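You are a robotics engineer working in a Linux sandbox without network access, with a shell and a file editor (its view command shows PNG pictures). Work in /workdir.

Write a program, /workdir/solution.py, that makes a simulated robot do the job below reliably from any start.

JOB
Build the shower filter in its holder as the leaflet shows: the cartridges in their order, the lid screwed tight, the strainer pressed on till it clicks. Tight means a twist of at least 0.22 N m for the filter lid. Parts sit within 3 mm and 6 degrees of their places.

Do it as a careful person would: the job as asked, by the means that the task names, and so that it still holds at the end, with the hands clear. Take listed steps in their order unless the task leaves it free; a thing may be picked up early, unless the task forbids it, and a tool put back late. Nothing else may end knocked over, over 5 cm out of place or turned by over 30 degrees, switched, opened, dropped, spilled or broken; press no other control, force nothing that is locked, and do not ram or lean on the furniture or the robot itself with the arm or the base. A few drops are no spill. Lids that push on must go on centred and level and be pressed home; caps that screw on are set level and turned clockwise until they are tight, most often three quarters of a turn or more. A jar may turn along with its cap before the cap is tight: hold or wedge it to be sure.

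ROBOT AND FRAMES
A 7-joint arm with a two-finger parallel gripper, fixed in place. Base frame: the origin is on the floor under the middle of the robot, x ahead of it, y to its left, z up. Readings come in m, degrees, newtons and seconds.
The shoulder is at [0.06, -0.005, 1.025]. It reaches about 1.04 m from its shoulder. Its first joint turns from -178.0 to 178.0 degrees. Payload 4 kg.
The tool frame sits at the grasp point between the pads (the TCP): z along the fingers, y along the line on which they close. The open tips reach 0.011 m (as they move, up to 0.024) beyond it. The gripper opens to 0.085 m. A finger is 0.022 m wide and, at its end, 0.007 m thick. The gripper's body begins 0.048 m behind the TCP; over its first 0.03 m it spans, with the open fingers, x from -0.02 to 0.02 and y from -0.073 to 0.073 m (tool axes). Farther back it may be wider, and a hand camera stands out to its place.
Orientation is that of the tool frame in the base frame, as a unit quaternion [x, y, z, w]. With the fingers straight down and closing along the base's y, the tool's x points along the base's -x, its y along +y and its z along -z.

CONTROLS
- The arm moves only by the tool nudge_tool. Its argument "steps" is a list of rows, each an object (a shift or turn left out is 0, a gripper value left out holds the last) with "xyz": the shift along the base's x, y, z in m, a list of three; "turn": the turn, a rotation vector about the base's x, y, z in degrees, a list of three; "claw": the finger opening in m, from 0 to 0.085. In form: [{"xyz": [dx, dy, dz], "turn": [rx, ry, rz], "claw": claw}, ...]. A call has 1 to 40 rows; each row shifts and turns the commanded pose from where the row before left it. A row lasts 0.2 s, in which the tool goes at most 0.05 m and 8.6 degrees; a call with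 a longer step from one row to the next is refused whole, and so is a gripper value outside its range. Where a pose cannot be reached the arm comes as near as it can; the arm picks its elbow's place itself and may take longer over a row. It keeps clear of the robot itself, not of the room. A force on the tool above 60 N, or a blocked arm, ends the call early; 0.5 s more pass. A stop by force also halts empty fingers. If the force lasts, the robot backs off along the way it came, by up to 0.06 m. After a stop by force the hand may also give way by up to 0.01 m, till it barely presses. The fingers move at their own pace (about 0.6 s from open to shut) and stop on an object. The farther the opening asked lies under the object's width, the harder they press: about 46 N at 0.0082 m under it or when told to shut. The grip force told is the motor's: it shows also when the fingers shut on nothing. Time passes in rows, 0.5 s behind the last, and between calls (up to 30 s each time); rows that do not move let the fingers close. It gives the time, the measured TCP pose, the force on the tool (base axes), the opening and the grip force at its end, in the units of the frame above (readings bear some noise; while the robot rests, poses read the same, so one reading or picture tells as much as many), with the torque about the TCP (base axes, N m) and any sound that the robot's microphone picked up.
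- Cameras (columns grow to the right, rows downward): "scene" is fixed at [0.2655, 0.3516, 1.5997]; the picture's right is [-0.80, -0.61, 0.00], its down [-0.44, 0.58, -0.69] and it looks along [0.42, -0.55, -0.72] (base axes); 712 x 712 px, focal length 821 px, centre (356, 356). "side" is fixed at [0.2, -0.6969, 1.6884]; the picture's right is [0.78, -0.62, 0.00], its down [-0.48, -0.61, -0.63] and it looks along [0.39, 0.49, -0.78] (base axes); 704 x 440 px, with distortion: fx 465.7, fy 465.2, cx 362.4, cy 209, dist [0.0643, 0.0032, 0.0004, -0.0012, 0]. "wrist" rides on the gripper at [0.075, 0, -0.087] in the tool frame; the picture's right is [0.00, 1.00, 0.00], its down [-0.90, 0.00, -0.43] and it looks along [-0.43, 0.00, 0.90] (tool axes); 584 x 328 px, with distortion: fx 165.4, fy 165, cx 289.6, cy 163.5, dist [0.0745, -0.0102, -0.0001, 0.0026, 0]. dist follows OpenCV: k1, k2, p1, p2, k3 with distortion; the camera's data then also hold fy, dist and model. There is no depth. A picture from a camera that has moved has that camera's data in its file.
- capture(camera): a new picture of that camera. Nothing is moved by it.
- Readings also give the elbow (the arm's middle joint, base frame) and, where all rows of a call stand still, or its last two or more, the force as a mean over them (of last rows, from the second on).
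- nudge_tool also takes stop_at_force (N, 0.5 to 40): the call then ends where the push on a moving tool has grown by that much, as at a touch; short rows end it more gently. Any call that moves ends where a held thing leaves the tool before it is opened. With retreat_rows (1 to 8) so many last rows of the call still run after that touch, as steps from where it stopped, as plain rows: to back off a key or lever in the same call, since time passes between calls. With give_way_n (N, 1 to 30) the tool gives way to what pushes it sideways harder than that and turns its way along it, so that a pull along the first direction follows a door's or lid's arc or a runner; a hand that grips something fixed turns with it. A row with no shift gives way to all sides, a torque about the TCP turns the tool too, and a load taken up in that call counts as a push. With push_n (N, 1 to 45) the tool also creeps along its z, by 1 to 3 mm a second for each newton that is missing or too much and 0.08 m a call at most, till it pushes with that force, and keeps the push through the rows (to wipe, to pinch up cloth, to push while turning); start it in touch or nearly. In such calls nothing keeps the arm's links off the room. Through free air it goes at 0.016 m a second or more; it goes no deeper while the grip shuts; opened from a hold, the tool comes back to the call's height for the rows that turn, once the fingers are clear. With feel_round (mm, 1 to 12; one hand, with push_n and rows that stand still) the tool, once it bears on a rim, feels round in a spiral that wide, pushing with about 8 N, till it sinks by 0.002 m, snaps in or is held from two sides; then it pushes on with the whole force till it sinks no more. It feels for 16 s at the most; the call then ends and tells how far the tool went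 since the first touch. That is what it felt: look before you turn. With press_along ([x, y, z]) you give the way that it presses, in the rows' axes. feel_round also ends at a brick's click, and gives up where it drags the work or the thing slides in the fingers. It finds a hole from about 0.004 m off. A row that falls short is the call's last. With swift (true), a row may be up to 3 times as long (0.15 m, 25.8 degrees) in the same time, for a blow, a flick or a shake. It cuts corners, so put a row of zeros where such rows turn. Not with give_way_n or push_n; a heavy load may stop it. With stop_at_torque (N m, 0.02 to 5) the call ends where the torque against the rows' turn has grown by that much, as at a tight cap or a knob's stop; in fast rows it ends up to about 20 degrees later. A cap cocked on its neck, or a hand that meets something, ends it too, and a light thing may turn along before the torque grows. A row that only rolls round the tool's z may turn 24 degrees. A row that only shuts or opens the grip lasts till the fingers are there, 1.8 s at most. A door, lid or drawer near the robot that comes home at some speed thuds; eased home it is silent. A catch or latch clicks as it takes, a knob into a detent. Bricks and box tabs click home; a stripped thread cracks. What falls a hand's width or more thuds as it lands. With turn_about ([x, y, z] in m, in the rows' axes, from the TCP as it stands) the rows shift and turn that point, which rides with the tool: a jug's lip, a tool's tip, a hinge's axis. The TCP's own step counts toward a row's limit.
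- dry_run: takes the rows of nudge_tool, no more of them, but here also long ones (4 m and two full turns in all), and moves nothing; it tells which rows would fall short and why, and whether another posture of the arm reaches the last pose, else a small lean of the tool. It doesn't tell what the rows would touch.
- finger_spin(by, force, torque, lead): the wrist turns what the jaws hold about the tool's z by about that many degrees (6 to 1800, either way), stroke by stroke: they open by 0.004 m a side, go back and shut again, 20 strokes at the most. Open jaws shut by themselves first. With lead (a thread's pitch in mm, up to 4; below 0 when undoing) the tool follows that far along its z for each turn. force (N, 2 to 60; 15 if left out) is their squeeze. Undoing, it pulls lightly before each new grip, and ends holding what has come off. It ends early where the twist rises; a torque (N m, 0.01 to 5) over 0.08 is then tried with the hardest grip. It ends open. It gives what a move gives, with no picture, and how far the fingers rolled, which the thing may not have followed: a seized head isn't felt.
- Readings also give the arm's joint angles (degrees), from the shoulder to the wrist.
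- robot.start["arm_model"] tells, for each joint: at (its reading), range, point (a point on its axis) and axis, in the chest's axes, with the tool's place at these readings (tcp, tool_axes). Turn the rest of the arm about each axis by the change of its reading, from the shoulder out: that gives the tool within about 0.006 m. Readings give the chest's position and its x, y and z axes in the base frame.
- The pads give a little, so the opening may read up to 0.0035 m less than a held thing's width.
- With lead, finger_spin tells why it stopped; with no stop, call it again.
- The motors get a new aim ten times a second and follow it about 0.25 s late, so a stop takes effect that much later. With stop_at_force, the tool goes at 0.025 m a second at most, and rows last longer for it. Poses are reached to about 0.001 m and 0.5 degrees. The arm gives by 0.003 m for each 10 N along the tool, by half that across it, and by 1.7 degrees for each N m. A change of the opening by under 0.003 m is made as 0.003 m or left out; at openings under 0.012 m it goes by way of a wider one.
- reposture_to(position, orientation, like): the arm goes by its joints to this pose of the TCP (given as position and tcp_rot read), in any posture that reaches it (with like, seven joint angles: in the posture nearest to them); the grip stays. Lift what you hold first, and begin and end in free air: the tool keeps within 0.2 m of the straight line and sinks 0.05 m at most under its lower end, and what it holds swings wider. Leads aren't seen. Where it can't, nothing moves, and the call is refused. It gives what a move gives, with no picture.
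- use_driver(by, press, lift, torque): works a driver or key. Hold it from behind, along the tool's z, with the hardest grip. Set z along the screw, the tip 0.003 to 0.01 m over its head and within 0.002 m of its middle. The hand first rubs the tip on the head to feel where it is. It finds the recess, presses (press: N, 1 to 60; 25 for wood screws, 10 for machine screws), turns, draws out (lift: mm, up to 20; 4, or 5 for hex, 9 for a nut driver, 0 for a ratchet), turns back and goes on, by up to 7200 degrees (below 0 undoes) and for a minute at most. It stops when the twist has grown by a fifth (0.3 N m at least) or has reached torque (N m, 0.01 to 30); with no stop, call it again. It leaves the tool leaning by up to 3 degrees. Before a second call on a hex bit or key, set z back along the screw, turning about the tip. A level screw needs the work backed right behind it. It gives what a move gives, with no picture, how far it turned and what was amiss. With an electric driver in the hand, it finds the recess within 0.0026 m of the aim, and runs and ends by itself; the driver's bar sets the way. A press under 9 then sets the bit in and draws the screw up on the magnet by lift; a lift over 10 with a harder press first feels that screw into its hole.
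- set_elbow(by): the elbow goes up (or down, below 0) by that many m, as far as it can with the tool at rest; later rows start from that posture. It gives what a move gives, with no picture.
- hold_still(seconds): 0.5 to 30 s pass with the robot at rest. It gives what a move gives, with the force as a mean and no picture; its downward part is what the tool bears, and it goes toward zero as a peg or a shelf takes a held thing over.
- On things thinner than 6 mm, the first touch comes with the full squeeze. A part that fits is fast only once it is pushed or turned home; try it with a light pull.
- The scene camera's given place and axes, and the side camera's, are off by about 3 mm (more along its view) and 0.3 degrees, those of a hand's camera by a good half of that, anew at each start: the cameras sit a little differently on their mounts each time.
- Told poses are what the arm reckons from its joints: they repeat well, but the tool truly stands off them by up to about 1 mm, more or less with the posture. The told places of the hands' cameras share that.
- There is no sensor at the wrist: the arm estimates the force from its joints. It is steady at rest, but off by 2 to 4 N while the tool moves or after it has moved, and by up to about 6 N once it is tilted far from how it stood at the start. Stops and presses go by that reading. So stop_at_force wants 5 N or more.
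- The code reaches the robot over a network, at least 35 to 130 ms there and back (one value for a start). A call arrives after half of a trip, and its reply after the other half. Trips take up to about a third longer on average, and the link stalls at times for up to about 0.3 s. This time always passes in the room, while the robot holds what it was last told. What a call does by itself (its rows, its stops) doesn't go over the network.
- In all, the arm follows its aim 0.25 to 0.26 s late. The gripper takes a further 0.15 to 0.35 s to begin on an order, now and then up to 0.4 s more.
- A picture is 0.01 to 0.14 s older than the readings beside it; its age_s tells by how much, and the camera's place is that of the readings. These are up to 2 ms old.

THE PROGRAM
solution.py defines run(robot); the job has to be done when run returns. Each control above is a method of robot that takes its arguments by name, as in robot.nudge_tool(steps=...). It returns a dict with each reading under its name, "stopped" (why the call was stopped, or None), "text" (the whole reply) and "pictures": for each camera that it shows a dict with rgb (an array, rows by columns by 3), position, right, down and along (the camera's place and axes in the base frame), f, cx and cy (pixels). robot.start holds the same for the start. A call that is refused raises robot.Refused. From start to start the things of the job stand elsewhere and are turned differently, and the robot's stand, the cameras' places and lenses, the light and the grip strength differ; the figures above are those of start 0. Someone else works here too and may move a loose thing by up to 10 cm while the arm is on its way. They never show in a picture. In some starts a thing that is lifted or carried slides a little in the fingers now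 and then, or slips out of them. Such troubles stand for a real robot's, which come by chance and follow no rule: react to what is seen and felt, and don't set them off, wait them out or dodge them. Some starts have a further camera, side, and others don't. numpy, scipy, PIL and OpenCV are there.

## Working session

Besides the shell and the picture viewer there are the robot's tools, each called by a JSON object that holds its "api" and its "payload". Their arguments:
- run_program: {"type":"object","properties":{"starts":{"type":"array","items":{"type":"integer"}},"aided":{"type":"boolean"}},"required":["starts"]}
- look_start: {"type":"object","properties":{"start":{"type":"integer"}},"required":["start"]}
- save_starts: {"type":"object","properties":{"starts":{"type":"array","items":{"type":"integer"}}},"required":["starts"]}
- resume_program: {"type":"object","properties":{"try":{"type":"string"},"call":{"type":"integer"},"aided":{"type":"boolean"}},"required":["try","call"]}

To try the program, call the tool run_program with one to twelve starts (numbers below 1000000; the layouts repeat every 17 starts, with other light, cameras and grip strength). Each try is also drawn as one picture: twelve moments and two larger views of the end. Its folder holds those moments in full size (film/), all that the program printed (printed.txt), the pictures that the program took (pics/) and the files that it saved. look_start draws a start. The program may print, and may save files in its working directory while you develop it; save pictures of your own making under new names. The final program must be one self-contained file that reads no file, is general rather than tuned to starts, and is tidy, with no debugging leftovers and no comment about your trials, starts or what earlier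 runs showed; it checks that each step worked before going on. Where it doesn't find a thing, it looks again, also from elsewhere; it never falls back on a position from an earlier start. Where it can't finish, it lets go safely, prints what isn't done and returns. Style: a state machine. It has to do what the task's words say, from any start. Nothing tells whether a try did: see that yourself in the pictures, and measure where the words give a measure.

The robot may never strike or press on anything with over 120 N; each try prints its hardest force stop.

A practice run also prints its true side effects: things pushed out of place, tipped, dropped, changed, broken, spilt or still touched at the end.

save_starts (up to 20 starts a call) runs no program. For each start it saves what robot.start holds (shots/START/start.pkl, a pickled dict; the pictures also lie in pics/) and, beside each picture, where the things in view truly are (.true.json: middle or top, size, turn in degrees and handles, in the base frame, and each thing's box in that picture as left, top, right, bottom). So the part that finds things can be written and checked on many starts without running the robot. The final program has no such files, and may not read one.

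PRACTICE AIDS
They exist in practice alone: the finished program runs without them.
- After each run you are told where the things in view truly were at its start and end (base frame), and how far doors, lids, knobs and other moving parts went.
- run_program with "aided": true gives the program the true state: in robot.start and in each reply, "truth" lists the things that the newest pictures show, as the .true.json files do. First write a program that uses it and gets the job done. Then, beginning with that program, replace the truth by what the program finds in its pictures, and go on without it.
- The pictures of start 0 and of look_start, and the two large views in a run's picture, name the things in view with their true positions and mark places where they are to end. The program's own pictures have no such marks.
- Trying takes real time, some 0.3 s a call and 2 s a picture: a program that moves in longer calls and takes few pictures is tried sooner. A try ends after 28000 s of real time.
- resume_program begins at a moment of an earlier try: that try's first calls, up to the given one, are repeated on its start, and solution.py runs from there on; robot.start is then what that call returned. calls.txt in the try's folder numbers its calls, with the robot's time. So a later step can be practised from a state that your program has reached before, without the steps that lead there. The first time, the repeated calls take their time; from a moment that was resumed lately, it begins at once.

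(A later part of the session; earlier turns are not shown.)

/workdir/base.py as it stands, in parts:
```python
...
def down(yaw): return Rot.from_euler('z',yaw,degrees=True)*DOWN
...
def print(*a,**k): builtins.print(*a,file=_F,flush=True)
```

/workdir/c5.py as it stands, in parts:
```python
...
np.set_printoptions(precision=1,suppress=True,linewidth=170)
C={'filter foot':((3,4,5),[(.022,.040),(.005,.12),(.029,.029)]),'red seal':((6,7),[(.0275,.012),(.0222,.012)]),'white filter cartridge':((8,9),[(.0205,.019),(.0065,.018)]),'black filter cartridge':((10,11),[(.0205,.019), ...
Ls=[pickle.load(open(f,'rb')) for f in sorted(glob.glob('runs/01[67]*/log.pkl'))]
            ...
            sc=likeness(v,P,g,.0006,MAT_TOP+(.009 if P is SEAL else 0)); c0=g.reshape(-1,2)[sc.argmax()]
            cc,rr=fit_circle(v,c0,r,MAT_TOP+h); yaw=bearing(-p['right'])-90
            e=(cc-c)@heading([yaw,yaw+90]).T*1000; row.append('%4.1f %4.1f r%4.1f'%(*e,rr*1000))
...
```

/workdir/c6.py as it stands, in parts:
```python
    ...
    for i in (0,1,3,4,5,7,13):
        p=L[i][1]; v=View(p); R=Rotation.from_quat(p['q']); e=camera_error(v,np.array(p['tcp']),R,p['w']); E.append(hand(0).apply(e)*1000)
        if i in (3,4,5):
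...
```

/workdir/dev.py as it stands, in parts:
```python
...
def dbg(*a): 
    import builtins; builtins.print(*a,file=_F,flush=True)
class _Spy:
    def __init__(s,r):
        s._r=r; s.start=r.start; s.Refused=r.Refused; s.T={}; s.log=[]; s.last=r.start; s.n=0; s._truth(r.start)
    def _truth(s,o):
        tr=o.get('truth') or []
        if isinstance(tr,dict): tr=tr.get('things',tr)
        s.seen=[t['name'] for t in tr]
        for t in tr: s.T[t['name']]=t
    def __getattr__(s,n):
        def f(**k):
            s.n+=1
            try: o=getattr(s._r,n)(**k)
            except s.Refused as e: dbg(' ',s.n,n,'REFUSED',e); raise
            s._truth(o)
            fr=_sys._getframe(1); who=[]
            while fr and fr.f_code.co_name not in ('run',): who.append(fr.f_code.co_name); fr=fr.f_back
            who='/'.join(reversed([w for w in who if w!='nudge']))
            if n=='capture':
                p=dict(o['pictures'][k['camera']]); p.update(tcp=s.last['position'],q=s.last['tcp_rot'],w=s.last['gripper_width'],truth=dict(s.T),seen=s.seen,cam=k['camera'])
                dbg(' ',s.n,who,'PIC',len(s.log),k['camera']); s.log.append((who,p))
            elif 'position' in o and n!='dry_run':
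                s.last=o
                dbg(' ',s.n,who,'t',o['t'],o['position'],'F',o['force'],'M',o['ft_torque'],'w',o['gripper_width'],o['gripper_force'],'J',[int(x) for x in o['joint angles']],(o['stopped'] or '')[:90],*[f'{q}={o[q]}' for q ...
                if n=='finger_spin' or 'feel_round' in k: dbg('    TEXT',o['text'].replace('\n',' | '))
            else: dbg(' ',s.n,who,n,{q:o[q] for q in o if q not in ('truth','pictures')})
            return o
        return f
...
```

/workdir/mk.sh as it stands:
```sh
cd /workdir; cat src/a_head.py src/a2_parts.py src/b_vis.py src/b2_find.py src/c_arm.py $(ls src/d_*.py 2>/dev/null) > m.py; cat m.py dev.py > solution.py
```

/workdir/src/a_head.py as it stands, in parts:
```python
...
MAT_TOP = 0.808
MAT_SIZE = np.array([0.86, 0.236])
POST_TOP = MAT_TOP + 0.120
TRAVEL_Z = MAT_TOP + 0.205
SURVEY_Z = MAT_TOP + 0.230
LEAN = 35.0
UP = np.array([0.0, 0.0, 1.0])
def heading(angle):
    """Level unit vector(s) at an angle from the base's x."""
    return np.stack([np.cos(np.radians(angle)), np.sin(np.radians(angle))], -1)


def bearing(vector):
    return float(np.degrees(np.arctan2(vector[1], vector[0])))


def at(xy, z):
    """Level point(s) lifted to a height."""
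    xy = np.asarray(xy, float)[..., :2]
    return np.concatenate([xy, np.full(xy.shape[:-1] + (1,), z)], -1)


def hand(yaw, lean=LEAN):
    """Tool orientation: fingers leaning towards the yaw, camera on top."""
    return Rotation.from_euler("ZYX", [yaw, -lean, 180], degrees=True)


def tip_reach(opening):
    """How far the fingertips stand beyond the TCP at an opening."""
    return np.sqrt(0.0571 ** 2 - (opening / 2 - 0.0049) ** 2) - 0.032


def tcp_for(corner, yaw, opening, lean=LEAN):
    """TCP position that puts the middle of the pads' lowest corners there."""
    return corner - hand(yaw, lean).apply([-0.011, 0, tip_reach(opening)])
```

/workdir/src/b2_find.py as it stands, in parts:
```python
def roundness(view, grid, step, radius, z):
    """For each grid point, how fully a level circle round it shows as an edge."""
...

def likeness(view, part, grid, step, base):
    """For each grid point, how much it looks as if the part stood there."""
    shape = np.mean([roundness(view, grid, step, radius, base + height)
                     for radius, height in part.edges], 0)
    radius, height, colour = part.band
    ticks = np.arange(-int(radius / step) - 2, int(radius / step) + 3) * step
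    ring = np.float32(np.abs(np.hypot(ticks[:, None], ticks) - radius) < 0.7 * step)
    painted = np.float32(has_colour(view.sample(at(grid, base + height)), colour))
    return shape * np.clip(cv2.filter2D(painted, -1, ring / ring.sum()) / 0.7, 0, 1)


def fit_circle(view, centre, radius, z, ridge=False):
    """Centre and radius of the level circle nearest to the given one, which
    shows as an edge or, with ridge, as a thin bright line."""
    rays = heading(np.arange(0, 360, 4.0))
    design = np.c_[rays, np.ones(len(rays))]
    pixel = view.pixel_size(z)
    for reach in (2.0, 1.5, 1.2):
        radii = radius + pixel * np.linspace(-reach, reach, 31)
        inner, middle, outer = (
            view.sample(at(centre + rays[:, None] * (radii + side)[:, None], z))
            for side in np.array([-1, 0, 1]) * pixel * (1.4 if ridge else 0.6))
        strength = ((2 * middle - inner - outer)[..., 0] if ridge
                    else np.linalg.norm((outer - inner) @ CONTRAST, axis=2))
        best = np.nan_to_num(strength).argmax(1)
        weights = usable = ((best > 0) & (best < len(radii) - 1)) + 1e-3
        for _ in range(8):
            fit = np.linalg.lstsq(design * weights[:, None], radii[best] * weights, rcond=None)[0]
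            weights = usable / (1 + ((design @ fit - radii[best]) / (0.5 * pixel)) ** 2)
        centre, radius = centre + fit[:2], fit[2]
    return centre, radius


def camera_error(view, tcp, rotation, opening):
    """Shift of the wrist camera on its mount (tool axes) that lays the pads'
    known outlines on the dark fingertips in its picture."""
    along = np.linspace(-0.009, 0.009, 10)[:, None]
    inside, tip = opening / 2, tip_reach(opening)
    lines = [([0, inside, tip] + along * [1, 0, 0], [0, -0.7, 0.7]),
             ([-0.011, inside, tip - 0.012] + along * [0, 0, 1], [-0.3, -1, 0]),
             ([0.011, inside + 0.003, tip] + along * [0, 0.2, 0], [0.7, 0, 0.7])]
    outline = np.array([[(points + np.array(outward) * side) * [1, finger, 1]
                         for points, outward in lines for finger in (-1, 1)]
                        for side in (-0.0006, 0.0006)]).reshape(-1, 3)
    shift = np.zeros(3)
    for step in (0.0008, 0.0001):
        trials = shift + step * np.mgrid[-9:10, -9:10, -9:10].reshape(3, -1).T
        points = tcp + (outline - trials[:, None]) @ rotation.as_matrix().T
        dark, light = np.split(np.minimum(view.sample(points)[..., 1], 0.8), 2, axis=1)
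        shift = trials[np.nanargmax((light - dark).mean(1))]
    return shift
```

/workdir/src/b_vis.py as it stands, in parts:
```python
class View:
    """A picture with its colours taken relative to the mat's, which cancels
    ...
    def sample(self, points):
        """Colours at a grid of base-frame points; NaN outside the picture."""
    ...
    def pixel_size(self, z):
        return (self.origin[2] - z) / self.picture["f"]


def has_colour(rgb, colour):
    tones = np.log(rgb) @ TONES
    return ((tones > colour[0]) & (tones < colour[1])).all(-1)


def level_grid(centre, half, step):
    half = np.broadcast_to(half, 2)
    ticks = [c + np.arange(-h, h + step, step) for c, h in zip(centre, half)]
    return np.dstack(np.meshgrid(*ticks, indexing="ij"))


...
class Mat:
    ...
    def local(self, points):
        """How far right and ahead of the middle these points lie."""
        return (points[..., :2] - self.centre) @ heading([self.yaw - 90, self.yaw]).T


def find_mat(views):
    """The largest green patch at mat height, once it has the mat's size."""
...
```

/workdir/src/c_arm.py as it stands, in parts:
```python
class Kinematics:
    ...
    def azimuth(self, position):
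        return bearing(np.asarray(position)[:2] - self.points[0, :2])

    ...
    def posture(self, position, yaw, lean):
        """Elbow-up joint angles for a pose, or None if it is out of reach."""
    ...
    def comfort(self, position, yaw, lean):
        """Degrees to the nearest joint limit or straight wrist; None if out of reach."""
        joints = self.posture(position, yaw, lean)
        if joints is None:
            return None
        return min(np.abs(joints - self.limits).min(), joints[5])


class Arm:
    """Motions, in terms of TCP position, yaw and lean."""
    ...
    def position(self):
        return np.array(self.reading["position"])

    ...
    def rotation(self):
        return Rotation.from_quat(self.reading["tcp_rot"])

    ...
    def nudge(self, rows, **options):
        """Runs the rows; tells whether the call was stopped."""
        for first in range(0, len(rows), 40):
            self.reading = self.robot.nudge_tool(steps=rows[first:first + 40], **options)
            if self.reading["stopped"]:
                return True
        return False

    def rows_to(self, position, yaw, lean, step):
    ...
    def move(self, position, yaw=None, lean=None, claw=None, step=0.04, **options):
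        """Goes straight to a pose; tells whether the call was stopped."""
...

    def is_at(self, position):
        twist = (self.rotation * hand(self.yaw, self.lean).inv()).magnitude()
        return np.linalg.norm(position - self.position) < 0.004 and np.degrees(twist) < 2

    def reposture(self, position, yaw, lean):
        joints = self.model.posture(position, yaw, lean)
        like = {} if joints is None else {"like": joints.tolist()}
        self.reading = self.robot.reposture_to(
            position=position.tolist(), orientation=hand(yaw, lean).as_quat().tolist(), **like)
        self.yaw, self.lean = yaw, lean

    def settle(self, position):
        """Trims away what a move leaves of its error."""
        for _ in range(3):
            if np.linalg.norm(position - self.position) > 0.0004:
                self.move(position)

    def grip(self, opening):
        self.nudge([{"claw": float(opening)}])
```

View /workdir/v/a.png

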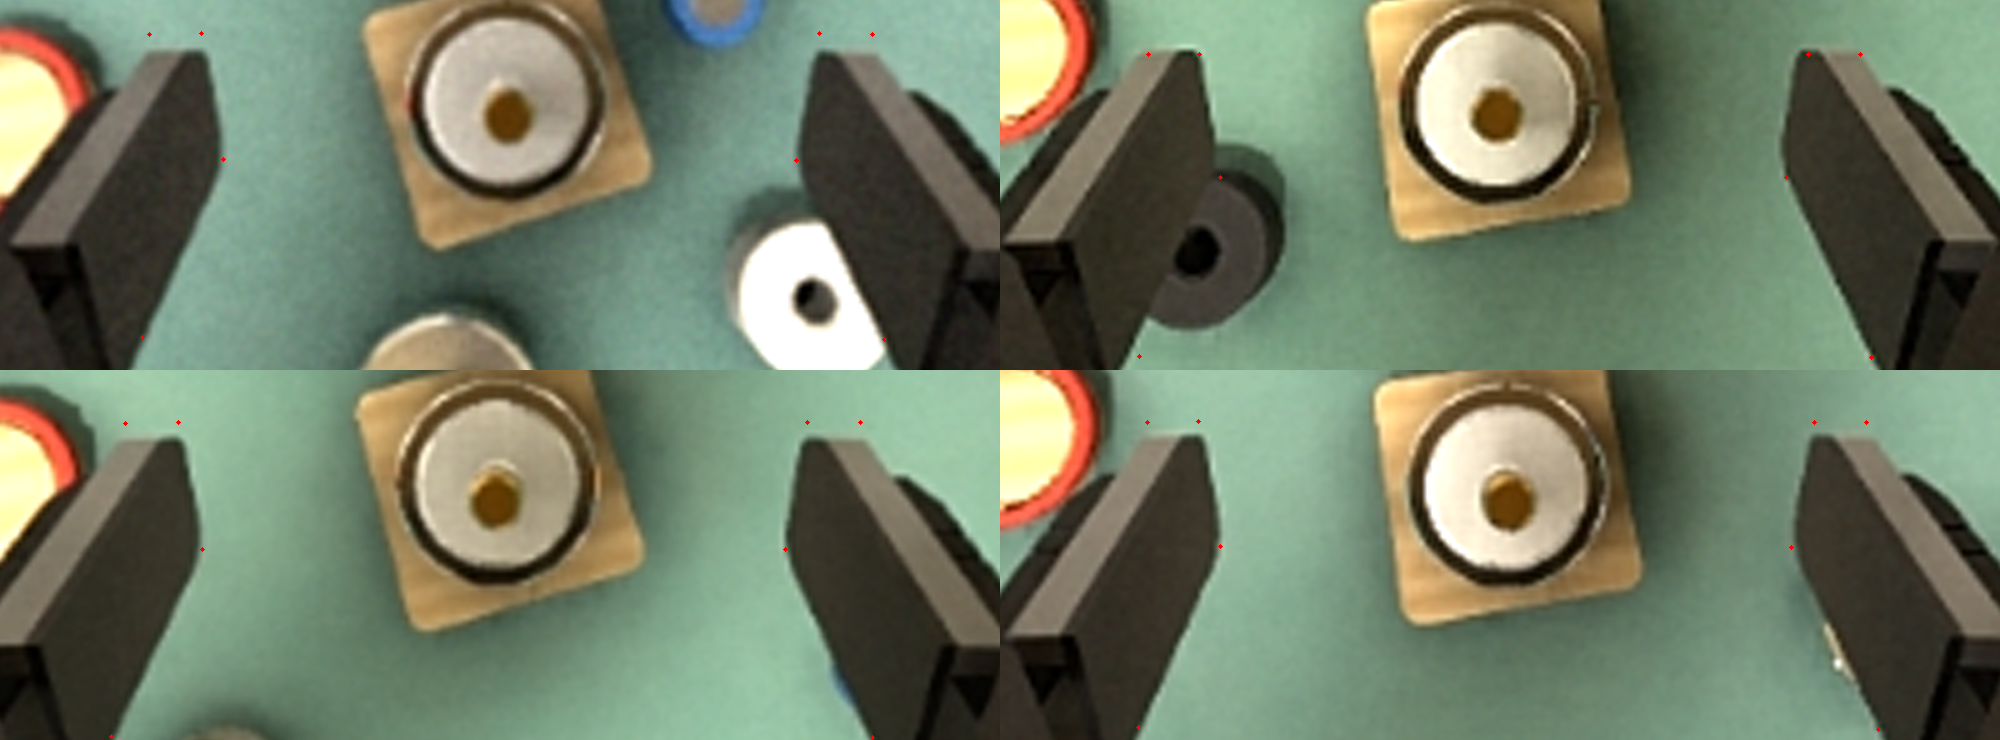

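```bash
cd /workdir && python - <<'E'
s=open('src/b2_find.py').read()
s=s.replace("inside, tip = opening / 2, tip_reach(opening)","inside, tip = opening / 2 + 0.0007, tip_reach(opening)")
s=s.replace("([0.011, inside + 0.003, tip] + along","([0.0092, inside + 0.003, tip - 0.001] + along")
open('src/b2_find.py','w').write(s)
s=open('c5.py').read()
s=s.replace("cc,rr=fit_circle(v,c0,r,MAT_TOP+h)","cc,rr=fit_circle(v,c0,r,MAT_TOP+h,ridge=h==.034)").replace(",(.029,.029)","").replace("(3,4,5)","(4,)")
s=s.replace("v=View(p);","v=View(p,Rotation.from_quat(p['q']).apply(cal(L)));").replace("ims=[]\n","""ims=[]
_c={}
def cal(L):
    if id(L) not in _c: _c[id(L)]=np.median([camera_error(View(p),np.array(p['tcp']),Rotation.from_quat(p['q']),.085) for t,p in L[:3]],0)
    return _c[id(L)]
""")
open('c5.py','w').write(s)
E
sh mk.sh; sed -i "s/R,p\['w'\]); E/R,.085); E/" c6.py; python c6.py; python c5.py; python c4.py
```

```text
start17 yaws [-1.9  1.6] r 22.52 [-1.8  2.2  0.3] [-1.3  1.4 -0.2] [-1.7  2.3  0.8] [-1.5  1.8  0.2] [-1.2  1.6  0.9] [-1.7  1.7  0.7] [-1.3  1.5  0.4]
start19 yaws [-2.5 -0.1] r 22.21 [-1.8  0.3  1.8] [-1.7  0.2  2.1] [-1.9  1.2  2.2] [-1.9  0.5  2. ] [-1.8  0.3  2.4] [-1.8  0.3  3.1] [-0.9  0.6  3.3]
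start20 yaws [ 0.7 -0.8] r 22.57 [ 0.9 -0.5 -2.3] [ 0.5 -0.7 -2. ] [ 1.2 -1.  -1. ] [ 0.8 -0.4 -1.8] [ 0.5 -0.8 -1.4] [ 1.  -0.9 -0.7] [-0.2 -0.3 -1.6]
start23 yaws [-0.5  1. ] r 22.31 [0.2 1.6 0.5] [0.4 1.4 0.6] [0.3 1.5 1. ] [0.3 1.4 1.2] [0.8 1.4 1.2] [-0.   1.5  1.1] [-0.1  1.2  1.2]
start27 yaws [ 2.4 -1.6] r 22.81 [ 2.2 -0.9 -4.9] [ 2.6 -1.5 -4.6] [ 2.3 -0.9 -3.9] [ 2.6  0.5 -4.5] [ 2.6 -0.8 -3.4] [ 2.1 -0.8 -4. ] [ 2.7 -0.7 -3.5]
start31 yaws [-0.1  0.4] r 22.48 [ 0.5  0.5 -2.3] [ 0.6 -0.  -2.1] [ 0.5  0.6 -2.1] [ 0.1  1.  -1.9] [ 0.5  0.2 -1.4] [ 0.3  0.8 -1.8] [ 0.5  0.5 -1.2]
filter foo  4  0.3  0.6 r22.5 |  0.7 -0.3 r22.4 |  0.4  0.5 r22.3 |  0.8  0.2 r22.3 | -0.1 -1.1 r22.3 |  1.1 -0.2 r22.3
filter foo  4  0.1  0.3 r 4.4 |  0.5 -0.5 r 4.7 |  0.1  0.3 r 4.3 |  0.7  0.3 r 5.0 |  0.1 -1.6 r 4.8 |  0.7 -0.2 r 4.6
red seal    6  0.5  0.6 r28.4 |  0.9  0.2 r28.2 | -0.3  0.4 r28.2 |  1.1 -0.1 r28.1 | -1.2 -0.5 r28.0 |  0.4 -0.6 r28.1
red seal    6  0.5  0.5 r21.1 |  1.1  0.2 r20.9 | -0.2  0.2 r20.9 |  1.1 -0.1 r20.7 | -1.3 -0.6 r20.6 |  0.6 -0.8 r20.8
red seal    7 -0.0  0.3 r28.1 | -0.0  1.1 r28.1 | -0.6  0.2 r27.8 |  0.7 -0.5 r28.0 | -1.0 -0.8 r28.0 | -0.2 -0.5 r27.9
red seal    7 -0.1  0.4 r23.5 |  1.7  0.9 r22.4 | -0.4  0.1 r23.4 |  2.2 -0.5 r21.9 | -0.7 -2.4 r21.9 | -0.1  1.2 r22.2
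white filt  8  0.7  0.9 r21.2 |  0.3  0.6 r21.0 | -0.1  0.7 r21.1 |  0.6  0.3 r20.8 | -1.0 -1.5 r21.1 |  0.8 -1.0 r21.0
white filt  8  0.8  1.0 r 6.1 |  0.3  1.0 r 6.3 |  0.1  0.8 r 6.4 |  0.5  0.8 r 6.5 | -1.2 -0.9 r 6.7 |  1.0 -1.0 r 6.4
white filt  9  0.6  0.6 r21.2 |  0.4  0.3 r21.1 | -0.0  0.6 r21.0 |  0.1  0.1 r21.0 | -1.2 -1.4 r21.2 |  0.5 -0.7 r21.0
white filt  9  0.8  0.7 r 6.2 |  0.4  0.3 r 6.4 |  0.1  0.9 r 6.4 |  0.1  0.4 r 6.3 | -1.3 -1.4 r 6.5 |  0.7 -0.6 r 6.3
black filt 10  0.3  0.4 r21.1 |  1.4  1.6 r21.2 |  0.3  0.6 r20.8 |  0.8  0.2 r20.9 |  1.3 -0.9 r21.0 |  0.2 -0.6 r21.2
black filt 10  0.1  0.3 r 6.8 |  1.1  2.4 r 7.4 |  0.1  0.7 r 6.7 |  0.2  0.3 r 6.8 |  0.9 -0.8 r 7.1 |  0.9  0.2 r 7.1
black filt 11 -0.3  0.1 r20.9 |  0.9  0.1 r21.1 |  0.3  0.3 r20.9 | -0.0 -0.2 r21.0 |  0.9 -1.3 r21.0 |  0.3 -0.1 r21.1
black filt 11 -0.6  0.8 r 6.6 |  0.6  0.5 r 6.7 |  0.1 -0.1 r 6.7 | -0.6  0.3 r 6.7 |  0.2 -1.1 r 6.9 |  1.3 -0.1 r 6.5
orange fil 12  1.1  0.1 r21.3 |  0.8  0.0 r21.1 |  0.1  0.4 r21.1 |  1.1  0.5 r21.1 | -1.3 -0.6 r21.0 |  0.1 -0.1 r21.1
orange fil 12  1.1  0.5 r 6.0 |  0.7 -0.0 r 6.4 |  0.1  0.6 r 6.2 |  1.3  0.6 r 6.3 | -1.2 -0.5 r 6.3 |  0.3  0.2 r 6.4
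orange fil 13  0.7  0.3 r21.2 |  0.1 -0.3 r21.1 |  0.3  0.5 r21.2 |  0.5  0.3 r21.1 | -1.1 -0.8 r21.2 |  0.1  0.1 r21.0
orange fil 13  0.7  0.1 r 6.2 |  0.2 -0.2 r 6.4 |  0.4  0.5 r 6.4 |  0.5  0.4 r 6.4 | -1.1 -0.6 r 6.5 |  0.1 -0.1 r 6.3
clear slee 14  0.3 -0.1 r26.9 |  0.8  0.2 r26.8 |  0.8  0.2 r26.7 |  1.3  0.2 r26.8 | -1.2 -0.4 r26.8 |  0.2  0.1 r26.8
clear slee 14  1.0  0.5 r22.7 |  1.3  0.9 r22.7 |  0.9  0.7 r22.8 |  2.0  0.5 r22.6 | -0.9 -0.2 r22.7 |  0.7  0.3 r22.7
clear slee 15  0.2 -0.3 r26.8 |  0.7  0.2 r26.9 |  0.8  0.3 r26.7 |  1.0  0.1 r26.7 | -1.3 -0.5 r26.8 |  0.4  0.2 r26.7
clear slee 15  0.5 -0.1 r22.6 |  1.1  0.6 r22.8 |  0.8  0.4 r22.7 |  1.6  0.2 r22.6 | -1.2 -0.3 r22.7 |  0.6  0.1 r22.7
filter lid 16  2.3 -0.1 r27.0 |  1.4 -0.4 r27.0 |  1.8  1.4 r27.0 |  2.5 -0.1 r27.1 |  0.7 -1.2 r27.0 |  2.4  0.1 r27.0
filter lid 16  1.3 -0.1 r 9.7 | -0.0 -0.2 r 9.6 |  0.5  0.9 r 9.6 |  1.1 -0.1 r 9.6 | -0.8 -1.2 r 9.8 |  1.2 -0.0 r 9.5
filter lid 17  1.4 -0.2 r27.3 |  1.5 -0.5 r27.2 |  1.1  0.4 r27.0 |  1.3 -0.4 r27.1 | -0.1 -1.6 r27.0 |  2.1  0.1 r27.0
filter lid 17  0.4 -0.2 r 9.5 |  0.4 -0.1 r 9.6 |  0.1  0.6 r 9.4 |  0.2 -0.5 r 9.5 | -1.1 -1.4 r 9.6 |  1.2 -0.1 r 9.5
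blue strai 18  0.4  0.2 r14.3 |  0.2 -0.3 r14.1 | -0.4  0.4 r14.0 |  0.6  1.0 r14.2 | -1.3 -0.1 r14.2 |  0.3 -0.0 r14.1
blue strai 18  0.6  0.0 r 8.1 |  0.5 -0.4 r 8.2 | -0.2  0.3 r 8.2 |  0.8  0.7 r 8.2 | -1.4 -0.6 r 8.6 |  0.6 -0.3 r 8.3
blue strai 19  0.3 -0.3 r14.0 | -0.1 -0.5 r14.1 |  0.1  0.5 r13.8 | -0.2  1.0 r13.9 | -1.1 -0.7 r14.2 |  0.7 -0.2 r13.9
blue strai 19  0.4 -0.5 r 9.0 |  0.2 -0.5 r 9.0 |  0.0  0.2 r 8.9 | -0.1  0.6 r 9.0 | -1.1 -0.8 r 9.0 |  0.6 -0.4 r 8.9
filter foot  near [] far [0.23 0.29 0.47 0.51] false [(0.49, 20, 8), (0.47, 27, 8), (0.46, 17, 8)]
red seal     near [0.66 0.68 0.71 0.71 0.72 0.74] far [0.53 0.59 0.69 0.71] false [(0.09, 17, 14), (0.07, 19, 14), (0.07, 17, 8)]
white filter near [0.65 0.69 0.7  0.7  0.73 0.75] far [0.   0.03 0.35 0.62] false [(0.32, 17, 0), (0.3, 31, 0), (0.28, 31, 16)]
black filter near [0.56 0.57 0.59 0.61 0.61 0.62] far [0.53 0.55 0.57 0.6 ] false [(0.25, 19, 6), (0.25, 19, 14), (0.25, 23, 14)]
orange filte near [0.73 0.76 0.78 0.79 0.79 0.79] far [0.   0.08 0.62 0.73] false [(0.24, 23, 8), (0.22, 19, 18), (0.18, 19, 8)]
clear sleeve near [0.53 0.55 0.56 0.56 0.58 0.62] far [0.   0.02 0.09 0.36] false [(0.27, 31, 16), (0.24, 20, 10), (0.23, 20, 0)]
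filter lid   near [0.39 0.4  0.4  0.41 0.42 0.44] far [0.   0.   0.41 0.46] false [(0.23, 27, 12), (0.22, 20, 0), (0.21, 31, 2)]
blue straine near [0.68 0.7  0.71 0.71 0.71 0.73] far [0.   0.04 0.42 0.63] false [(0.18, 19, 8), (0.16, 31, 8), (0.15, 23, 16)]
34.77641844749451
```

```bash
cd /workdir && cat > src/a2_parts.py <<'E'
# Colours are ranges of log red/green, log blue/green and log brightness.
TONES = np.float32([[1, -1, 0], [0, -1, 1], [1 / 3, 1 / 3, 1 / 3]]).T
CONTRAST = TONES * np.float32([1.6, 1.2, 1.0])
WHITE = ((0.20, -0.12, -0.90), (0.40, 0.13, 3))
BLACK = ((0.15, -0.08, -4), (0.40, 0.22, -0.60))
ORANGE = ((0.52, -3, -4), (3, -0.50, 3))
BLUE = ((-3, 0.14, -4), (0.16, 3, 3))
RED = ((0.62, -0.45, -4), (3, 0.10, 3))
BRASS = ((0.36, -3, -4), (0.72, -0.20, -0.10))
CHROME = ((0.20, -0.55, -4), (0.58, 0.15, 3))
WOOD = ((0.34, -0.38, -0.90), (0.52, -0.15, 3))
GREEN = ((-0.14, -0.14, -1.00), (0.16, 0.14, 0.70))


@dataclass(frozen=True)
class Part:
    """A round part; heights on it count from its underside."""
    name: str
    radius: float
    height: float
    edges: tuple            # (radius, height) of circles that show from above, best first
    bands: tuple            # (radius, height, colour) of rings that tell it from the others
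    seat: float = MAT_TOP   # height of its underside when it is set in place
    hold: float = 0.003     # height on it of the pads' lowest corners
    squeeze: float = 0.005  # how far under its width the fingers are asked to go


def cartridge(name, colour, level):
    return Part(name, 0.021, 0.020, ((0.02105, 0.019), (0.0065, 0.018)),
                ((0.014, 0.020, colour),), seat=MAT_TOP + 0.041 + 0.020 * level)


FOOT = Part("foot", 0.029, 0.041, ((0.02235, 0.040), (0.0046, 0.120)),
            ((0.016, 0.041, WHITE), (0.036, 0.016, WOOD)))
SEAL = Part("red seal", 0.028, 0.005, ((0.0280, 0.003), (0.0222, 0.003)),
            ((0.0253, 0.004, RED),), seat=MAT_TOP + 0.030)
CARTRIDGES = (cartridge("white cartridge", WHITE, 0), cartridge("black cartridge", BLACK, 1),
              cartridge("orange cartridge", ORANGE, 2))
SLEEVE = Part("clear sleeve", 0.0268, 0.073, ((0.0268, 0.073), (0.0227, 0.0)),
              ((0.012, 0.0, GREEN),), seat=MAT_TOP + 0.035, hold=0.047, squeeze=0.004)
LID = Part("lid", 0.0275, 0.034, ((0.00955, 0.034), (0.0271, 0.019)),
           ((0.009, 0.034, BRASS), (0.020, 0.020, CHROME)), seat=MAT_TOP + 0.110, hold=0.004)
STRAINER = Part("blue strainer", 0.014, 0.017, ((0.0140, 0.016), (0.0088, 0.017)),
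                ((0.0115, 0.017, BLUE),), seat=MAT_TOP + 0.1255, squeeze=0.009)
LEAFLET_ORDER = (SEAL, *CARTRIDGES, SLEEVE, LID, STRAINER)

SEAL_MIDLINE = 0.025
SEAL_LEAN = 45.0
PEDESTAL_TOP = MAT_TOP + 0.011


E
python - <<'E'
s=open('src/b2_find.py').read()
i=s.index('def likeness'); j=s.index('def fit_circle')
s=s[:i]+'''def colour_share(view, grid, step, radius, z, colour):
    """For each grid point, the share of a level ring round it in that colour."""
    ticks = np.arange(-int(radius / step) - 2, int(radius / step) + 3) * step
    ring = np.float32(np.abs(np.hypot(ticks[:, None], ticks) - radius) < 0.7 * step)
    painted = np.float32(has_colour(view.sample(at(grid, z)), colour))
    return cv2.filter2D(painted, -1, ring / ring.sum())


def spot(view, part, base, near, reach, allowed=None, by_colour=True):
    """Where within reach it looks most as if the part stood at height base:
    a likeness from 0 to 1, and the place."""
    step = 0.6 * view.pixel_size(base + part.height)
    grid = level_grid(near, reach + part.radius + 0.012, step)
    likeness = np.mean([roundness(view, grid, step, radius, base + height)
                        for radius, height in part.edges], 0)
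    for radius, height, colour in part.bands if by_colour else ():
        share = colour_share(view, grid, step, radius, base + height, colour)
        likeness *= np.clip(share / 0.7, 0, 1)
    likeness *= np.abs(grid - near).max(2) <= reach
    if allowed:
        likeness *= allowed(grid)
    return likeness.max(), grid.reshape(-1, 2)[likeness.argmax()]


'''+s[j:]
i=s.index('def camera_error')
s=s[:i]+'''def measure(view, part, place, base):
    """The exact middle of a spotted part's underside; its size tells the height."""
    radius, height = part.edges[0]
    centre, seen = fit_circle(view, place, radius, base + height, ridge=part is LID)
    return at(centre, base + (view.origin[2] - base - height) * (1 - radius / seen))


def measure_seal(view, place, z):
    """Middle of the red ring near a place, even if part of it is hidden; or None."""
    grid = level_grid(place, 0.042, 0.0005)
    red = grid[has_colour(view.sample(at(grid, z)), RED)]
    for band in (0.014, 0.010, 0.007, 0.005, 0.005):
        distance = np.linalg.norm(red - place, axis=1)
        wall = np.abs(distance - SEAL_MIDLINE) < band
        if wall.sum() < 400:
            return None
        rays = (red - place)[wall] / distance[wall, None]
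        place = place + np.linalg.lstsq(rays, distance[wall] - SEAL_MIDLINE, rcond=None)[0]
    return place


'''+s[i:]
s=s.replace("[0.0092, inside","[0.0098, inside")
open('src/b2_find.py','w').write(s)

s=open('src/c_arm.py').read()
s='''def hand_outline(opening):
    """Points (tool axes) on the pads, links, body, cable box and camera."""
    half, tip = opening / 2, tip_reach(opening)
    boxes = [((-0.011, 0.011), (half, half + 0.007), (tip - 0.020, tip)),
             ((-0.014, 0.014), (half, half + 0.020), (-0.040, tip - 0.020)),
             ((-0.020, 0.020), (0.0, 0.056 + 0.4 * half), (-0.085, -0.048)),
             ((-0.045, 0.045), (0.0, 0.045), (-0.200, -0.085)),
             ((-0.062, -0.045), (0.0, 0.020), (-0.145, -0.105)),
             ((0.060, 0.090), (0.0, 0.020), (-0.105, -0.070))]
    points = np.vstack([
        np.reshape(np.meshgrid(*(np.linspace(a, b, 2 + int((b - a) / 0.011)) for a, b in box)),
                   (3, -1)).T for box in boxes])
    return np.vstack([points, points * [1, -1, 1]])


'''+s
s=s.replace('''    def is_at(''','''    def can_follow(self, position, yaw, lean, drop):
        """Whether the arm gets to a pose from its present posture, and on down."""
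        rows = self.rows_to(position, yaw, lean, 0.04)[:39] + [{"xyz": [0, 0, -float(drop)]}]
        return "would fall short" not in self.robot.dry_run(steps=rows)["text"]

    def is_at(''')
open('src/c_arm.py','w').write(s)
E
cat > src/d_job.py <<'E'
class Stuck(Exception):
    """A step can't be done."""


class Build:
    """The job. Each state does one step, checks it, and returns the next state."""

    def __init__(self, robot):
        self.robot = robot
        self.arm = Arm(robot)
        self.todo = list(LEAFLET_ORDER)
        self.mount_error = np.zeros(3)
        self.mat = None
        self.axis = None        # where the filter's axis stands
        self.work_yaw = None    # the hand's yaw when it works at the filter
        self.pedestal = None
        self.places = {}        # where each loose part was last seen
        self.held = None        # middle of the held part's underside, in tool axes
        self.visits = Counter()

    @property
    def part(self):
        return self.todo[0]

    def run(self):
        state = self.find_workplace
        try:
            while state:
                visit = state.__name__, len(self.todo)
                self.visits[visit] += 1
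                if self.visits[visit] > 8:
                    raise Stuck(f"the step '{state.__name__}' keeps failing")
                dbg('STATE', visit)  #D
                state = state()
        except (Stuck, self.robot.Refused) as reason:
            self.give_up(reason)

    # Looking

    def look(self):
        picture = self.robot.capture(camera="wrist")["pictures"]["wrist"]
        return View(picture, self.arm.rotation.apply(self.mount_error))

    def on_mat(self, points):
        return (np.abs(self.mat.local(points)) < MAT_SIZE / 2 + 0.02).all(-1)

    def loose_area(self, points):
        return self.on_mat(points) & (np.linalg.norm(points - self.axis, axis=-1) > 0.045)

    def note_parts(self, views):
        """Updates the places of the loose parts in view; returns those seen."""
        seen = []
        for part in self.todo:
            base = MAT_TOP + (0.006 if part is SEAL else 0)
            likeness, place = max((spot(view, part, base, view.origin[:2], 0.28, self.loose_area)
                                   for view in views), key=lambda found: found[0])
            dbg('   note', part.name, round(likeness, 2), place.round(3))  #D
            if likeness > 0.33:
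                self.places[part] = place
                seen.append(part)
        return seen

    # Planning and moving

    def stack_top(self):
        built = [FOOT] + [part for part in LEAFLET_ORDER if part not in self.todo]
        return max(part.seat + part.height for part in built)

    def clearance(self, corner, yaw, opening, lean=LEAN):
        """Room between the hand and the things that it shouldn't touch."""
        points = tcp_for(corner, yaw, opening, lean) + hand(yaw, lean).apply(hand_outline(opening))
        columns = [(self.places[part], part.radius, MAT_TOP + part.height)
                   for part in self.todo[1:] if part in self.places]
        if np.linalg.norm(corner[:2] - self.axis) > FOOT.radius:
            columns += [(self.axis, 0.047, MAT_TOP + 0.016), (self.axis, 0.007, POST_TOP),
                        (self.axis, FOOT.radius, self.stack_top())]
        if self.part is not SEAL:
            columns.append((self.pedestal, 0.025, PEDESTAL_TOP))
        gaps = [np.hypot(np.maximum(np.linalg.norm(points[:, :2] - place, axis=1) - radius, 0),
                         np.maximum(points[:, 2] - top, 0)).min()
                for place, radius, top in columns]
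        beyond_mat = self.mat.local(points)[:, 1] - MAT_SIZE[1] / 2
        to_leaflet = 0.45 * (points[:, 2] - MAT_TOP) - 0.89 * beyond_mat + 0.005
        return min(to_leaflet.min(), *gaps, 1.0)

    def merit(self, corner, yaw, opening, lean=LEAN):
        """How good a grip pose is: room first, then an easy posture."""
        comforts = [self.arm.model.comfort(position, yaw, lean) for position in
                    (tcp_for(corner, yaw, opening, lean), at(corner, TRAVEL_Z))]
        if None in comforts:
            return -np.inf
        room = self.clearance(corner, yaw, opening, lean)
        return (np.interp(room, [-0.05, 0, 0.008, 0.025], [-40, 0, 10, 13])
                + np.interp(min(comforts), [-20, 5, 25], [-10, 0, 4])
                - 0.01 * abs(yaw - self.mat.yaw))

    def best(self, options, merit):
        merits = [merit(option) for option in options]
        dbg('   plan', options[int(np.argmax(merits))], round(max(merits), 1))  #D
        if max(merits) == -np.inf:
            raise Stuck(f"the arm doesn't reach for the {self.part.name}")
        return options[int(np.argmax(merits))]

    def rise(self):
        if self.arm.position[2] < TRAVEL_Z - 0.005:
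            self.arm.move(at(self.arm.position, TRAVEL_Z))

    def travel(self, target, yaw, lean=LEAN, claw=None):
        """Goes over everything to above a TCP position, in a posture that gets down to it."""
        arm = self.arm
        above = at(target, max(target[2], TRAVEL_Z))
        for _ in range(3):
            self.rise()
            if not arm.can_follow(above, yaw, lean, above[2] - target[2]):
                free_air = at(self.mat.place(self.mat.local(above)[0] / 2, -0.14), MAT_TOP + 0.33)
                arm.move(at(arm.position, free_air[2]))
                arm.reposture(free_air, yaw, lean)
            arm.move(above, yaw, lean, claw)
            if arm.is_at(above):
                return
        raise Stuck("the arm doesn't get where it should")

    def lower(self, target, step=0.005, force=6):
        """Goes gently to a position; tells whether it touched something first."""
        return self.arm.move(target, step=step, stop_at_force=force)

    def touch_down(self, target):
        """Feels for a surface near a TCP position, and stops just clear of it."""
        if not self.lower(target + 0.003 * UP):
            self.arm.settle(target + 0.003 * UP)
            self.lower(target - 0.003 * UP, step=0.0006, force=5)
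        self.arm.move(self.arm.position + 0.0005 * UP)
        return self.arm.position[2] - target[2]

    def view_filter(self):
        """A picture from straight above the filter."""
        target = tcp_for(at(self.axis, POST_TOP + 0.035), self.work_yaw, 0.05)
        self.travel(target, self.work_yaw, claw=0.075)
        self.arm.move(target)
        return self.look()

    # States: finding things

    def find_workplace(self):
        pictures = self.robot.start["pictures"]
        self.mat = find_mat(View(picture) for picture in pictures.values())
        for side in (-0.25, 0.25):
            if self.mat is None:
                self.arm.reposture(np.array([0.38, side, MAT_TOP + 0.35]), 0, LEAN)
                self.mat = find_mat(View(self.robot.capture(camera=name)["pictures"][name])
                                    for name in pictures)
        if self.mat is None:
            raise Stuck("the work mat isn't to be seen")
        self.arm.reposture(at(self.mat.place(0, -0.14), SURVEY_Z), self.mat.yaw, LEAN)
        return self.calibrate

    def calibrate(self):
        arm = self.arm
        arm.grip(0.085)
        errors = []
        for ahead in (-0.14, -0.10, -0.06):
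            arm.move(at(self.mat.place(0, ahead), SURVEY_Z))
            view = self.look()
            errors.append(camera_error(view, arm.position, arm.rotation, 0.085))
        self.mount_error = self.mount_error + np.median(errors, 0)
        view = self.look()
        self.mat = find_mat([view]) or self.mat
        likeness, self.axis = spot(view, FOOT, MAT_TOP, self.mat.centre, 0.25, self.on_mat)
        dbg('   mount', (hand(0).apply(errors) * 1000).round(1).tolist(), self.mat, likeness, self.axis)  #D
        return self.survey if likeness > 0.2 else self.calibrate

    def survey(self):
        round_number = self.visits["survey", len(self.todo)]
        ahead = -0.14 if round_number % 2 else -0.04
        views = []
        for right in np.linspace(0.3, -0.3, 2 + min(round_number, 3)):
            self.travel(at(self.mat.place(right, ahead), SURVEY_Z), self.mat.yaw, claw=0.085)
            views.append(self.look())
        if self.part not in self.note_parts(views):
            return self.survey
        return self.sight_foot if self.work_yaw is None else self.seek

    def sight_foot(self):
        corner = at(self.axis, SEAL.seat)
        self.work_yaw = self.best(YAWS, lambda yaw: self.merit(corner, yaw, 0.06))
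        view = self.view_filter()
        likeness, place = spot(view, FOOT, MAT_TOP, self.axis, 0.12)
        if likeness < 0.3:
            self.work_yaw = None
            return self.calibrate
        moved = np.linalg.norm(place - self.axis)
        self.axis = measure(view, FOOT, place, MAT_TOP)[:2]
        dbg('   foot', likeness, measure(view, FOOT, place, MAT_TOP).round(4))  #D
        return self.sight_foot if moved > 0.01 else self.seek

    def seek(self):
        """Looks for the next part from above where it was last seen."""
        if self.part not in self.places:
            return self.survey
        place = self.places[self.part]
        yaw = self.arm.model.azimuth(place)
        self.travel(at(place - 0.04 * heading(yaw), TRAVEL_Z), yaw, claw=0.085)
        if self.part not in self.note_parts([self.look()]):
            return self.survey
        if self.part is not SEAL:
            return self.pick
        if self.pedestal is None or np.linalg.norm(self.places[SEAL] - self.pedestal) < 0.004:
            return self.loosen_seal
        return self.pick_seal

    # States: the seal

    def seal_grip(self, centre, side, yaw):
        """The spot on the seal's wall to the left (side 1) or right (-1) of a yaw."""
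        return centre + SEAL_MIDLINE * heading(yaw + 90 * side)

    def view_seal(self, yaw, lean):
        """The seal's middle as seen from close by, or None if it has gone."""
        place = self.places[SEAL]
        target = tcp_for(at(place, MAT_TOP + 0.085), yaw, 0.05, lean)
        self.travel(target - 0.08 * UP, yaw, lean, claw=0.055)
        self.arm.move(target)
        self.arm.settle(target)
        centre = measure_seal(self.look(), place, PEDESTAL_TOP + 0.001)
        dbg('   seal', centre, self.pedestal, truth(SEAL))  #D
        if centre is not None:
            self.places[SEAL] = centre
        return centre

    def loosen_seal(self):
        """Draws the seal a little off its pedestal, so that its far side stands up."""
        arm, place = self.arm, self.places[SEAL]

        def merit(yaw):
            raised = at(place + 0.017 * heading(yaw), PEDESTAL_TOP)
            return min(self.merit(at(place - 0.025 * heading(yaw), PEDESTAL_TOP), yaw, 0.003),
                       max(self.merit(raised, yaw + turn, 0.018, SEAL_LEAN) for turn in (-90, 90)))

        yaw = self.best(YAWS, merit)
        centre = self.view_seal(yaw, LEAN)
        if centre is None:
            return self.seek
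        self.pedestal = centre

        def fingers_at(radius, height):
            return tcp_for(at(centre - radius * heading(yaw), PEDESTAL_TOP + height), yaw, 0.003)

        arm.grip(0.003)
        self.lower(fingers_at(0.014, 0.012))
        error = self.touch_down(fingers_at(0.014, 0)) * UP
        dbg('   touch', error)  #D
        if error[2] < 0.003:
            farther = 0.001 * min(self.visits["loosen_seal", len(self.todo)] - 1, 3)
            for radius, height in ((0.022, 0), (0.026, -0.0025), (0.029 + farther, -0.0045)):
                arm.move(fingers_at(radius, height) + error, step=0.003)
            arm.move(fingers_at(0.022, 0.006))
        arm.move(fingers_at(0.010, 0.040))
        centre = self.view_seal(yaw, LEAN)
        if centre is None:
            return self.seek
        loose = np.linalg.norm(centre - self.pedestal) > 0.004
        return self.pick_seal if loose else self.loosen_seal

    def pick_seal(self):
        """Takes the seal by its wall: by the raised side if it leans on the pedestal."""
        arm, place = self.arm, self.places[SEAL]
        if np.linalg.norm(place - self.pedestal) < 0.048:
            floor = PEDESTAL_TOP
            raised = bearing(self.pedestal - place)
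            options = [(side, (raised - 90 * side + skew + 180) % 360 - 180, skew)
                       for side in (-1, 1) for skew in range(-45, 46, 15)]
        else:
            floor = MAT_TOP
            options = [(side, yaw, 0) for side in (-1, 1) for yaw in YAWS]
        side, yaw, _ = self.best(options, lambda option: self.merit(
            at(self.seal_grip(place, *option[:2]), floor), option[1], 0.018, SEAL_LEAN)
            - 0.25 * abs(option[2]))
        centre = self.view_seal(yaw, SEAL_LEAN)
        if centre is None or np.linalg.norm(centre - place) > 0.008:
            return self.seek
        target = tcp_for(at(self.seal_grip(centre, side, yaw), floor), yaw, 0.018, SEAL_LEAN)
        arm.grip(0.018)
        self.lower(target + 0.015 * UP)
        error = self.touch_down(target)
        dbg('   touch', error)  #D
        arm.grip(0.001)
        self.held = arm.rotation.inv().apply(at(centre, floor + 0.002) - arm.position)
        arm.move(arm.position + 0.02 * UP, step=0.005)
        if arm.opening < 0.003:
            return self.let_go
        return self.fit_seal

    def fit_seal(self):
        """Threads the seal over the post and lays it round the foot's boss."""
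        arm = self.arm

        def tcp_at(height, yaw):
            return at(self.axis, height) - hand(yaw, SEAL_LEAN).apply(self.held)

        boss_top = FOOT.seat + FOOT.height
        yaw = self.best(YAWS, lambda yaw: self.merit(at(self.axis, boss_top), yaw, 0.06, SEAL_LEAN)
                        - 0.02 * abs(yaw - self.work_yaw))
        self.travel(tcp_at(boss_top, yaw), yaw, SEAL_LEAN)
        arm.move(tcp_at(POST_TOP + 0.015, yaw))
        expected = arm.position + arm.rotation.apply(self.held)
        centre = measure_seal(self.look(), expected[:2], expected[2] + 0.003)
        dbg('   held', centre, expected, truth(SEAL))  #D
        if centre is None or arm.opening < 0.003:
            return self.let_go
        self.held = arm.rotation.inv().apply(at(centre, expected[2]) - arm.position)
        arm.settle(tcp_at(POST_TOP + 0.015, yaw))
        target = at(tcp_at(boss_top, yaw), tcp_for(boss_top * UP, yaw, 0.004, SEAL_LEAN)[2])
        if not self.lower(target + 0.012 * UP):
            arm.settle(target + 0.012 * UP)
        error = self.touch_down(target)
        dbg('   touch', error)  #D
        if error > 0.006:
            return self.fit_seal
        arm.grip(0.013)
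        arm.move(arm.position + 0.012 * UP, step=0.004)
        return self.seat_seal

    def seat_seal(self):
        """Presses the seal down to the flange, with a finger on each side of the boss."""
        arm = self.arm
        centre = measure_seal(self.view_filter(), self.axis, SEAL.seat + 0.008)
        dbg('   laid', centre, self.axis, truth(SEAL))  #D
        if centre is None:
            return self.survey
        heights = []
        for yaw in (self.work_yaw,):
            target = tcp_for(at(self.axis, SEAL.seat + SEAL.height), yaw, 0.048)
            arm.move(at(target, arm.position[2]), yaw, claw=0.048)
            self.lower(target + 0.02 * UP)
            arm.settle(target + 0.02 * UP)
            self.lower(target - 0.003 * UP, step=0.002, force=10)
            heights.append(arm.position[2] - target[2])
            arm.move(target + 0.03 * UP)
            self.look()  #D
            dbg('   pressed', heights, truth(SEAL))  #D
        return self.next_part if max(heights) < 0.002 else self.seat_seal

    # States: the rigid parts

    def pick(self):
        arm, part = self.arm, self.part
        place, width = self.places[part], 2 * part.radius
        opening = width + 0.016

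        def corner(centre, yaw):
            return at(centre[:2] - 0.002 * heading(yaw), MAT_TOP + part.hold)

        yaw = self.best(YAWS, lambda yaw: self.merit(corner(place, yaw), yaw, opening))
        target = tcp_for(corner(place, yaw), yaw, width)
        close = (part.height - part.hold + 0.015) * UP
        self.travel(target, yaw, claw=opening)
        if self.lower(target + close):
            return self.seek
        view = self.look()
        likeness, place = spot(view, part, MAT_TOP, place, 0.008)
        if likeness < 0.25:
            return self.seek
        centre = measure(view, part, place, MAT_TOP)
        dbg('   close', round(likeness, 2), centre.round(4), truth(part))  #D
        target = tcp_for(corner(centre, yaw), yaw, width)
        arm.settle(target + close)
        self.lower(target)
        if arm.position[2] > target[2] + 0.004:
            return self.seek
        arm.grip(width - part.squeeze)
        if not self.holding():
            return self.let_go
        self.held = arm.rotation.inv().apply(at(centre, MAT_TOP) - arm.position)
        return self.carry

    def holding(self):
        return abs(self.arm.opening - 2 * self.part.radius) < 0.003

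    def carry(self):
        """Brings the part over the filter and sees how it lies in the fingers."""
        arm, part = self.arm, self.part
        entry = at(self.axis, max(POST_TOP, self.stack_top()) + 0.012)
        target = entry - hand(self.work_yaw).apply(self.held)
        self.travel(target - (entry[2] - part.seat) * UP, self.work_yaw)
        self.lower(target)
        if not self.holding():
            return self.let_go
        view = self.look()
        expected = arm.position + arm.rotation.apply(self.held)
        likeness, place = spot(view, part, expected[2], expected[:2], 0.01, by_colour=False)
        found = measure(view, part, place, expected[2])
        dbg('   held', round(likeness, 2), found.round(4), ((found - expected) * 1000).round(1), truth(part))  #D
        self.held = arm.rotation.inv().apply(at(found, expected[2]) - arm.position)
        arm.settle(entry - arm.rotation.apply(self.held))
        return self.fit

    def fit(self):
        """Lowers the part to its seat, feeling round if it catches on the way."""
        arm, part = self.arm, self.part
        target = at(self.axis, part.seat) - arm.rotation.apply(self.held)
        self.lower(target - 0.003 * UP, step=0.004)
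        dbg('   down', ((arm.position - target) * 1000).round(1))  #D
        if not self.holding():
            return self.let_go
        if arm.position[2] > target[2] + 0.003:
            arm.nudge([{}] * 3, push_n=10, feel_round=3, press_along=[0, 0, -1])
            self.lower(at(arm.position, target[2] - 0.003), step=0.004)
            dbg('   felt', ((arm.position - target) * 1000).round(1))  #D
        if arm.position[2] > target[2] + 0.003:
            return self.carry
        return self.press_strainer if part is STRAINER else self.let_go

    def press_strainer(self):
        for force in (20, 32, 45):
            self.arm.nudge([{}] * 8, push_n=force, press_along=[0, 0, -1])
            if self.arm.reading.get("heard"):
                break
        else:
            raise Stuck("the strainer doesn't click")
        return self.let_go

    def let_go(self):
        self.arm.grip(min(0.085, self.arm.opening + 0.014))
        self.held = None
        return self.seek if self.part is SEAL else self.check_seat

    def check_seat(self):
        part = self.part
        view = self.view_filter()
        likeness, place = spot(view, part, part.seat, self.axis, 0.005, by_colour=part is not SLEEVE)
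        found = measure(view, part, place, part.seat)
        dbg('   seat', round(likeness, 2), ((found - at(self.axis, part.seat)) * 1000).round(1), 'post', ((fit_circle(view, self.axis, .0046, POST_TOP)[0] - self.axis) * 1000).round(1), truth(part))  #D
        if likeness < 0.2:
            return self.seek
        return self.screw_lid if part is LID else self.next_part

    def screw_lid(self):
        arm = self.arm
        yaw = arm.model.azimuth(self.axis)
        target = at(self.axis, LID.seat + 0.0065 + tip_reach(2 * LID.radius))
        self.travel(target, yaw, 0, claw=0.07)
        self.lower(target + 0.03 * UP)
        view = self.look()
        _, place = spot(view, LID, LID.seat, self.axis, 0.005)
        dbg('   lid', _, ((measure(view, LID, place, LID.seat) - at(self.axis, LID.seat)) * 1000).round(1))  #D
        self.lower(target)
        arm.settle(target)
        for _ in range(3):
            arm.reading = self.robot.finger_spin(by=1800, force=20, torque=0.3, lead=1.5)
            if arm.reading["fingers rolled"] < 1790:
                break
        arm.grip(0.045)  #D
        arm.nudge([{}] * 3)  #D
        arm.nudge([{"turn": [0, 0, -1]}] * 25, stop_at_torque=0.25)  #D
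        arm.nudge([{}] * 3)  #D
        arm.grip(0.07)
        arm.nudge([{"xyz": [0, 0, 0.03]}] * 2)
        view = self.view_filter()
        likeness, place = spot(view, LID, LID.seat - 0.006, self.axis, 0.005)
        found = measure(view, LID, place, LID.seat - 0.006)
        dbg('   screwed', round(likeness, 2), ((found - at(self.axis, LID.seat)) * 1000).round(1), truth(LID), truth(SLEEVE), truth(SEAL), truth(FOOT))  #D
        self.axis = found[:2]
        return self.next_part

    # States: moving on and ending

    def next_part(self):
        self.todo.pop(0)
        return self.seek if self.todo else self.finish

    def finish(self):
        self.travel(at(self.mat.place(0, -0.14), SURVEY_Z), self.mat.yaw)
        print("The shower filter is built.")

    def give_up(self, reason):
        print(f"Stopped: {reason}. Not done: " + ", ".join(part.name for part in self.todo))


def run(robot):
    Build(robot).run()
E
sed -i 's/^UP = .*/YAWS = range(-120, 121, 10)\n&/' src/a_head.py
python - <<'E'
s=open('dev.py').read()
s=s.replace("class _Spy:","""def truth(part):
    for n,t in SPY.T.items():
        if n.replace('filter ','')==part.name: return 'TRUE %s z%.3f tilt %s yaw %s%s'%(t['centre'][:2],t['foot_top_z'][0],t['tilt'],t['yaw'],'' if n in SPY.seen else ' (old)')
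    return ''
class _Spy:""")
open('dev.py','w').write(s)
E
cat > o.sh <<'E'
# o.sh rundir : short log
grep -vE '^  [0-9]+ |^   note' $1/out.txt | tr '\n' '~' | sed -e "s/~   / | /g" -e "s/STATE ('\([a-z_]*\)', \([0-9]\))/\1\2/g" | tr '~' '\n' | cut -c1-${2:-220}; cat $1/printed.txt
E
sh mk.sh; python -c "import m"
```

```text
(no output)
```

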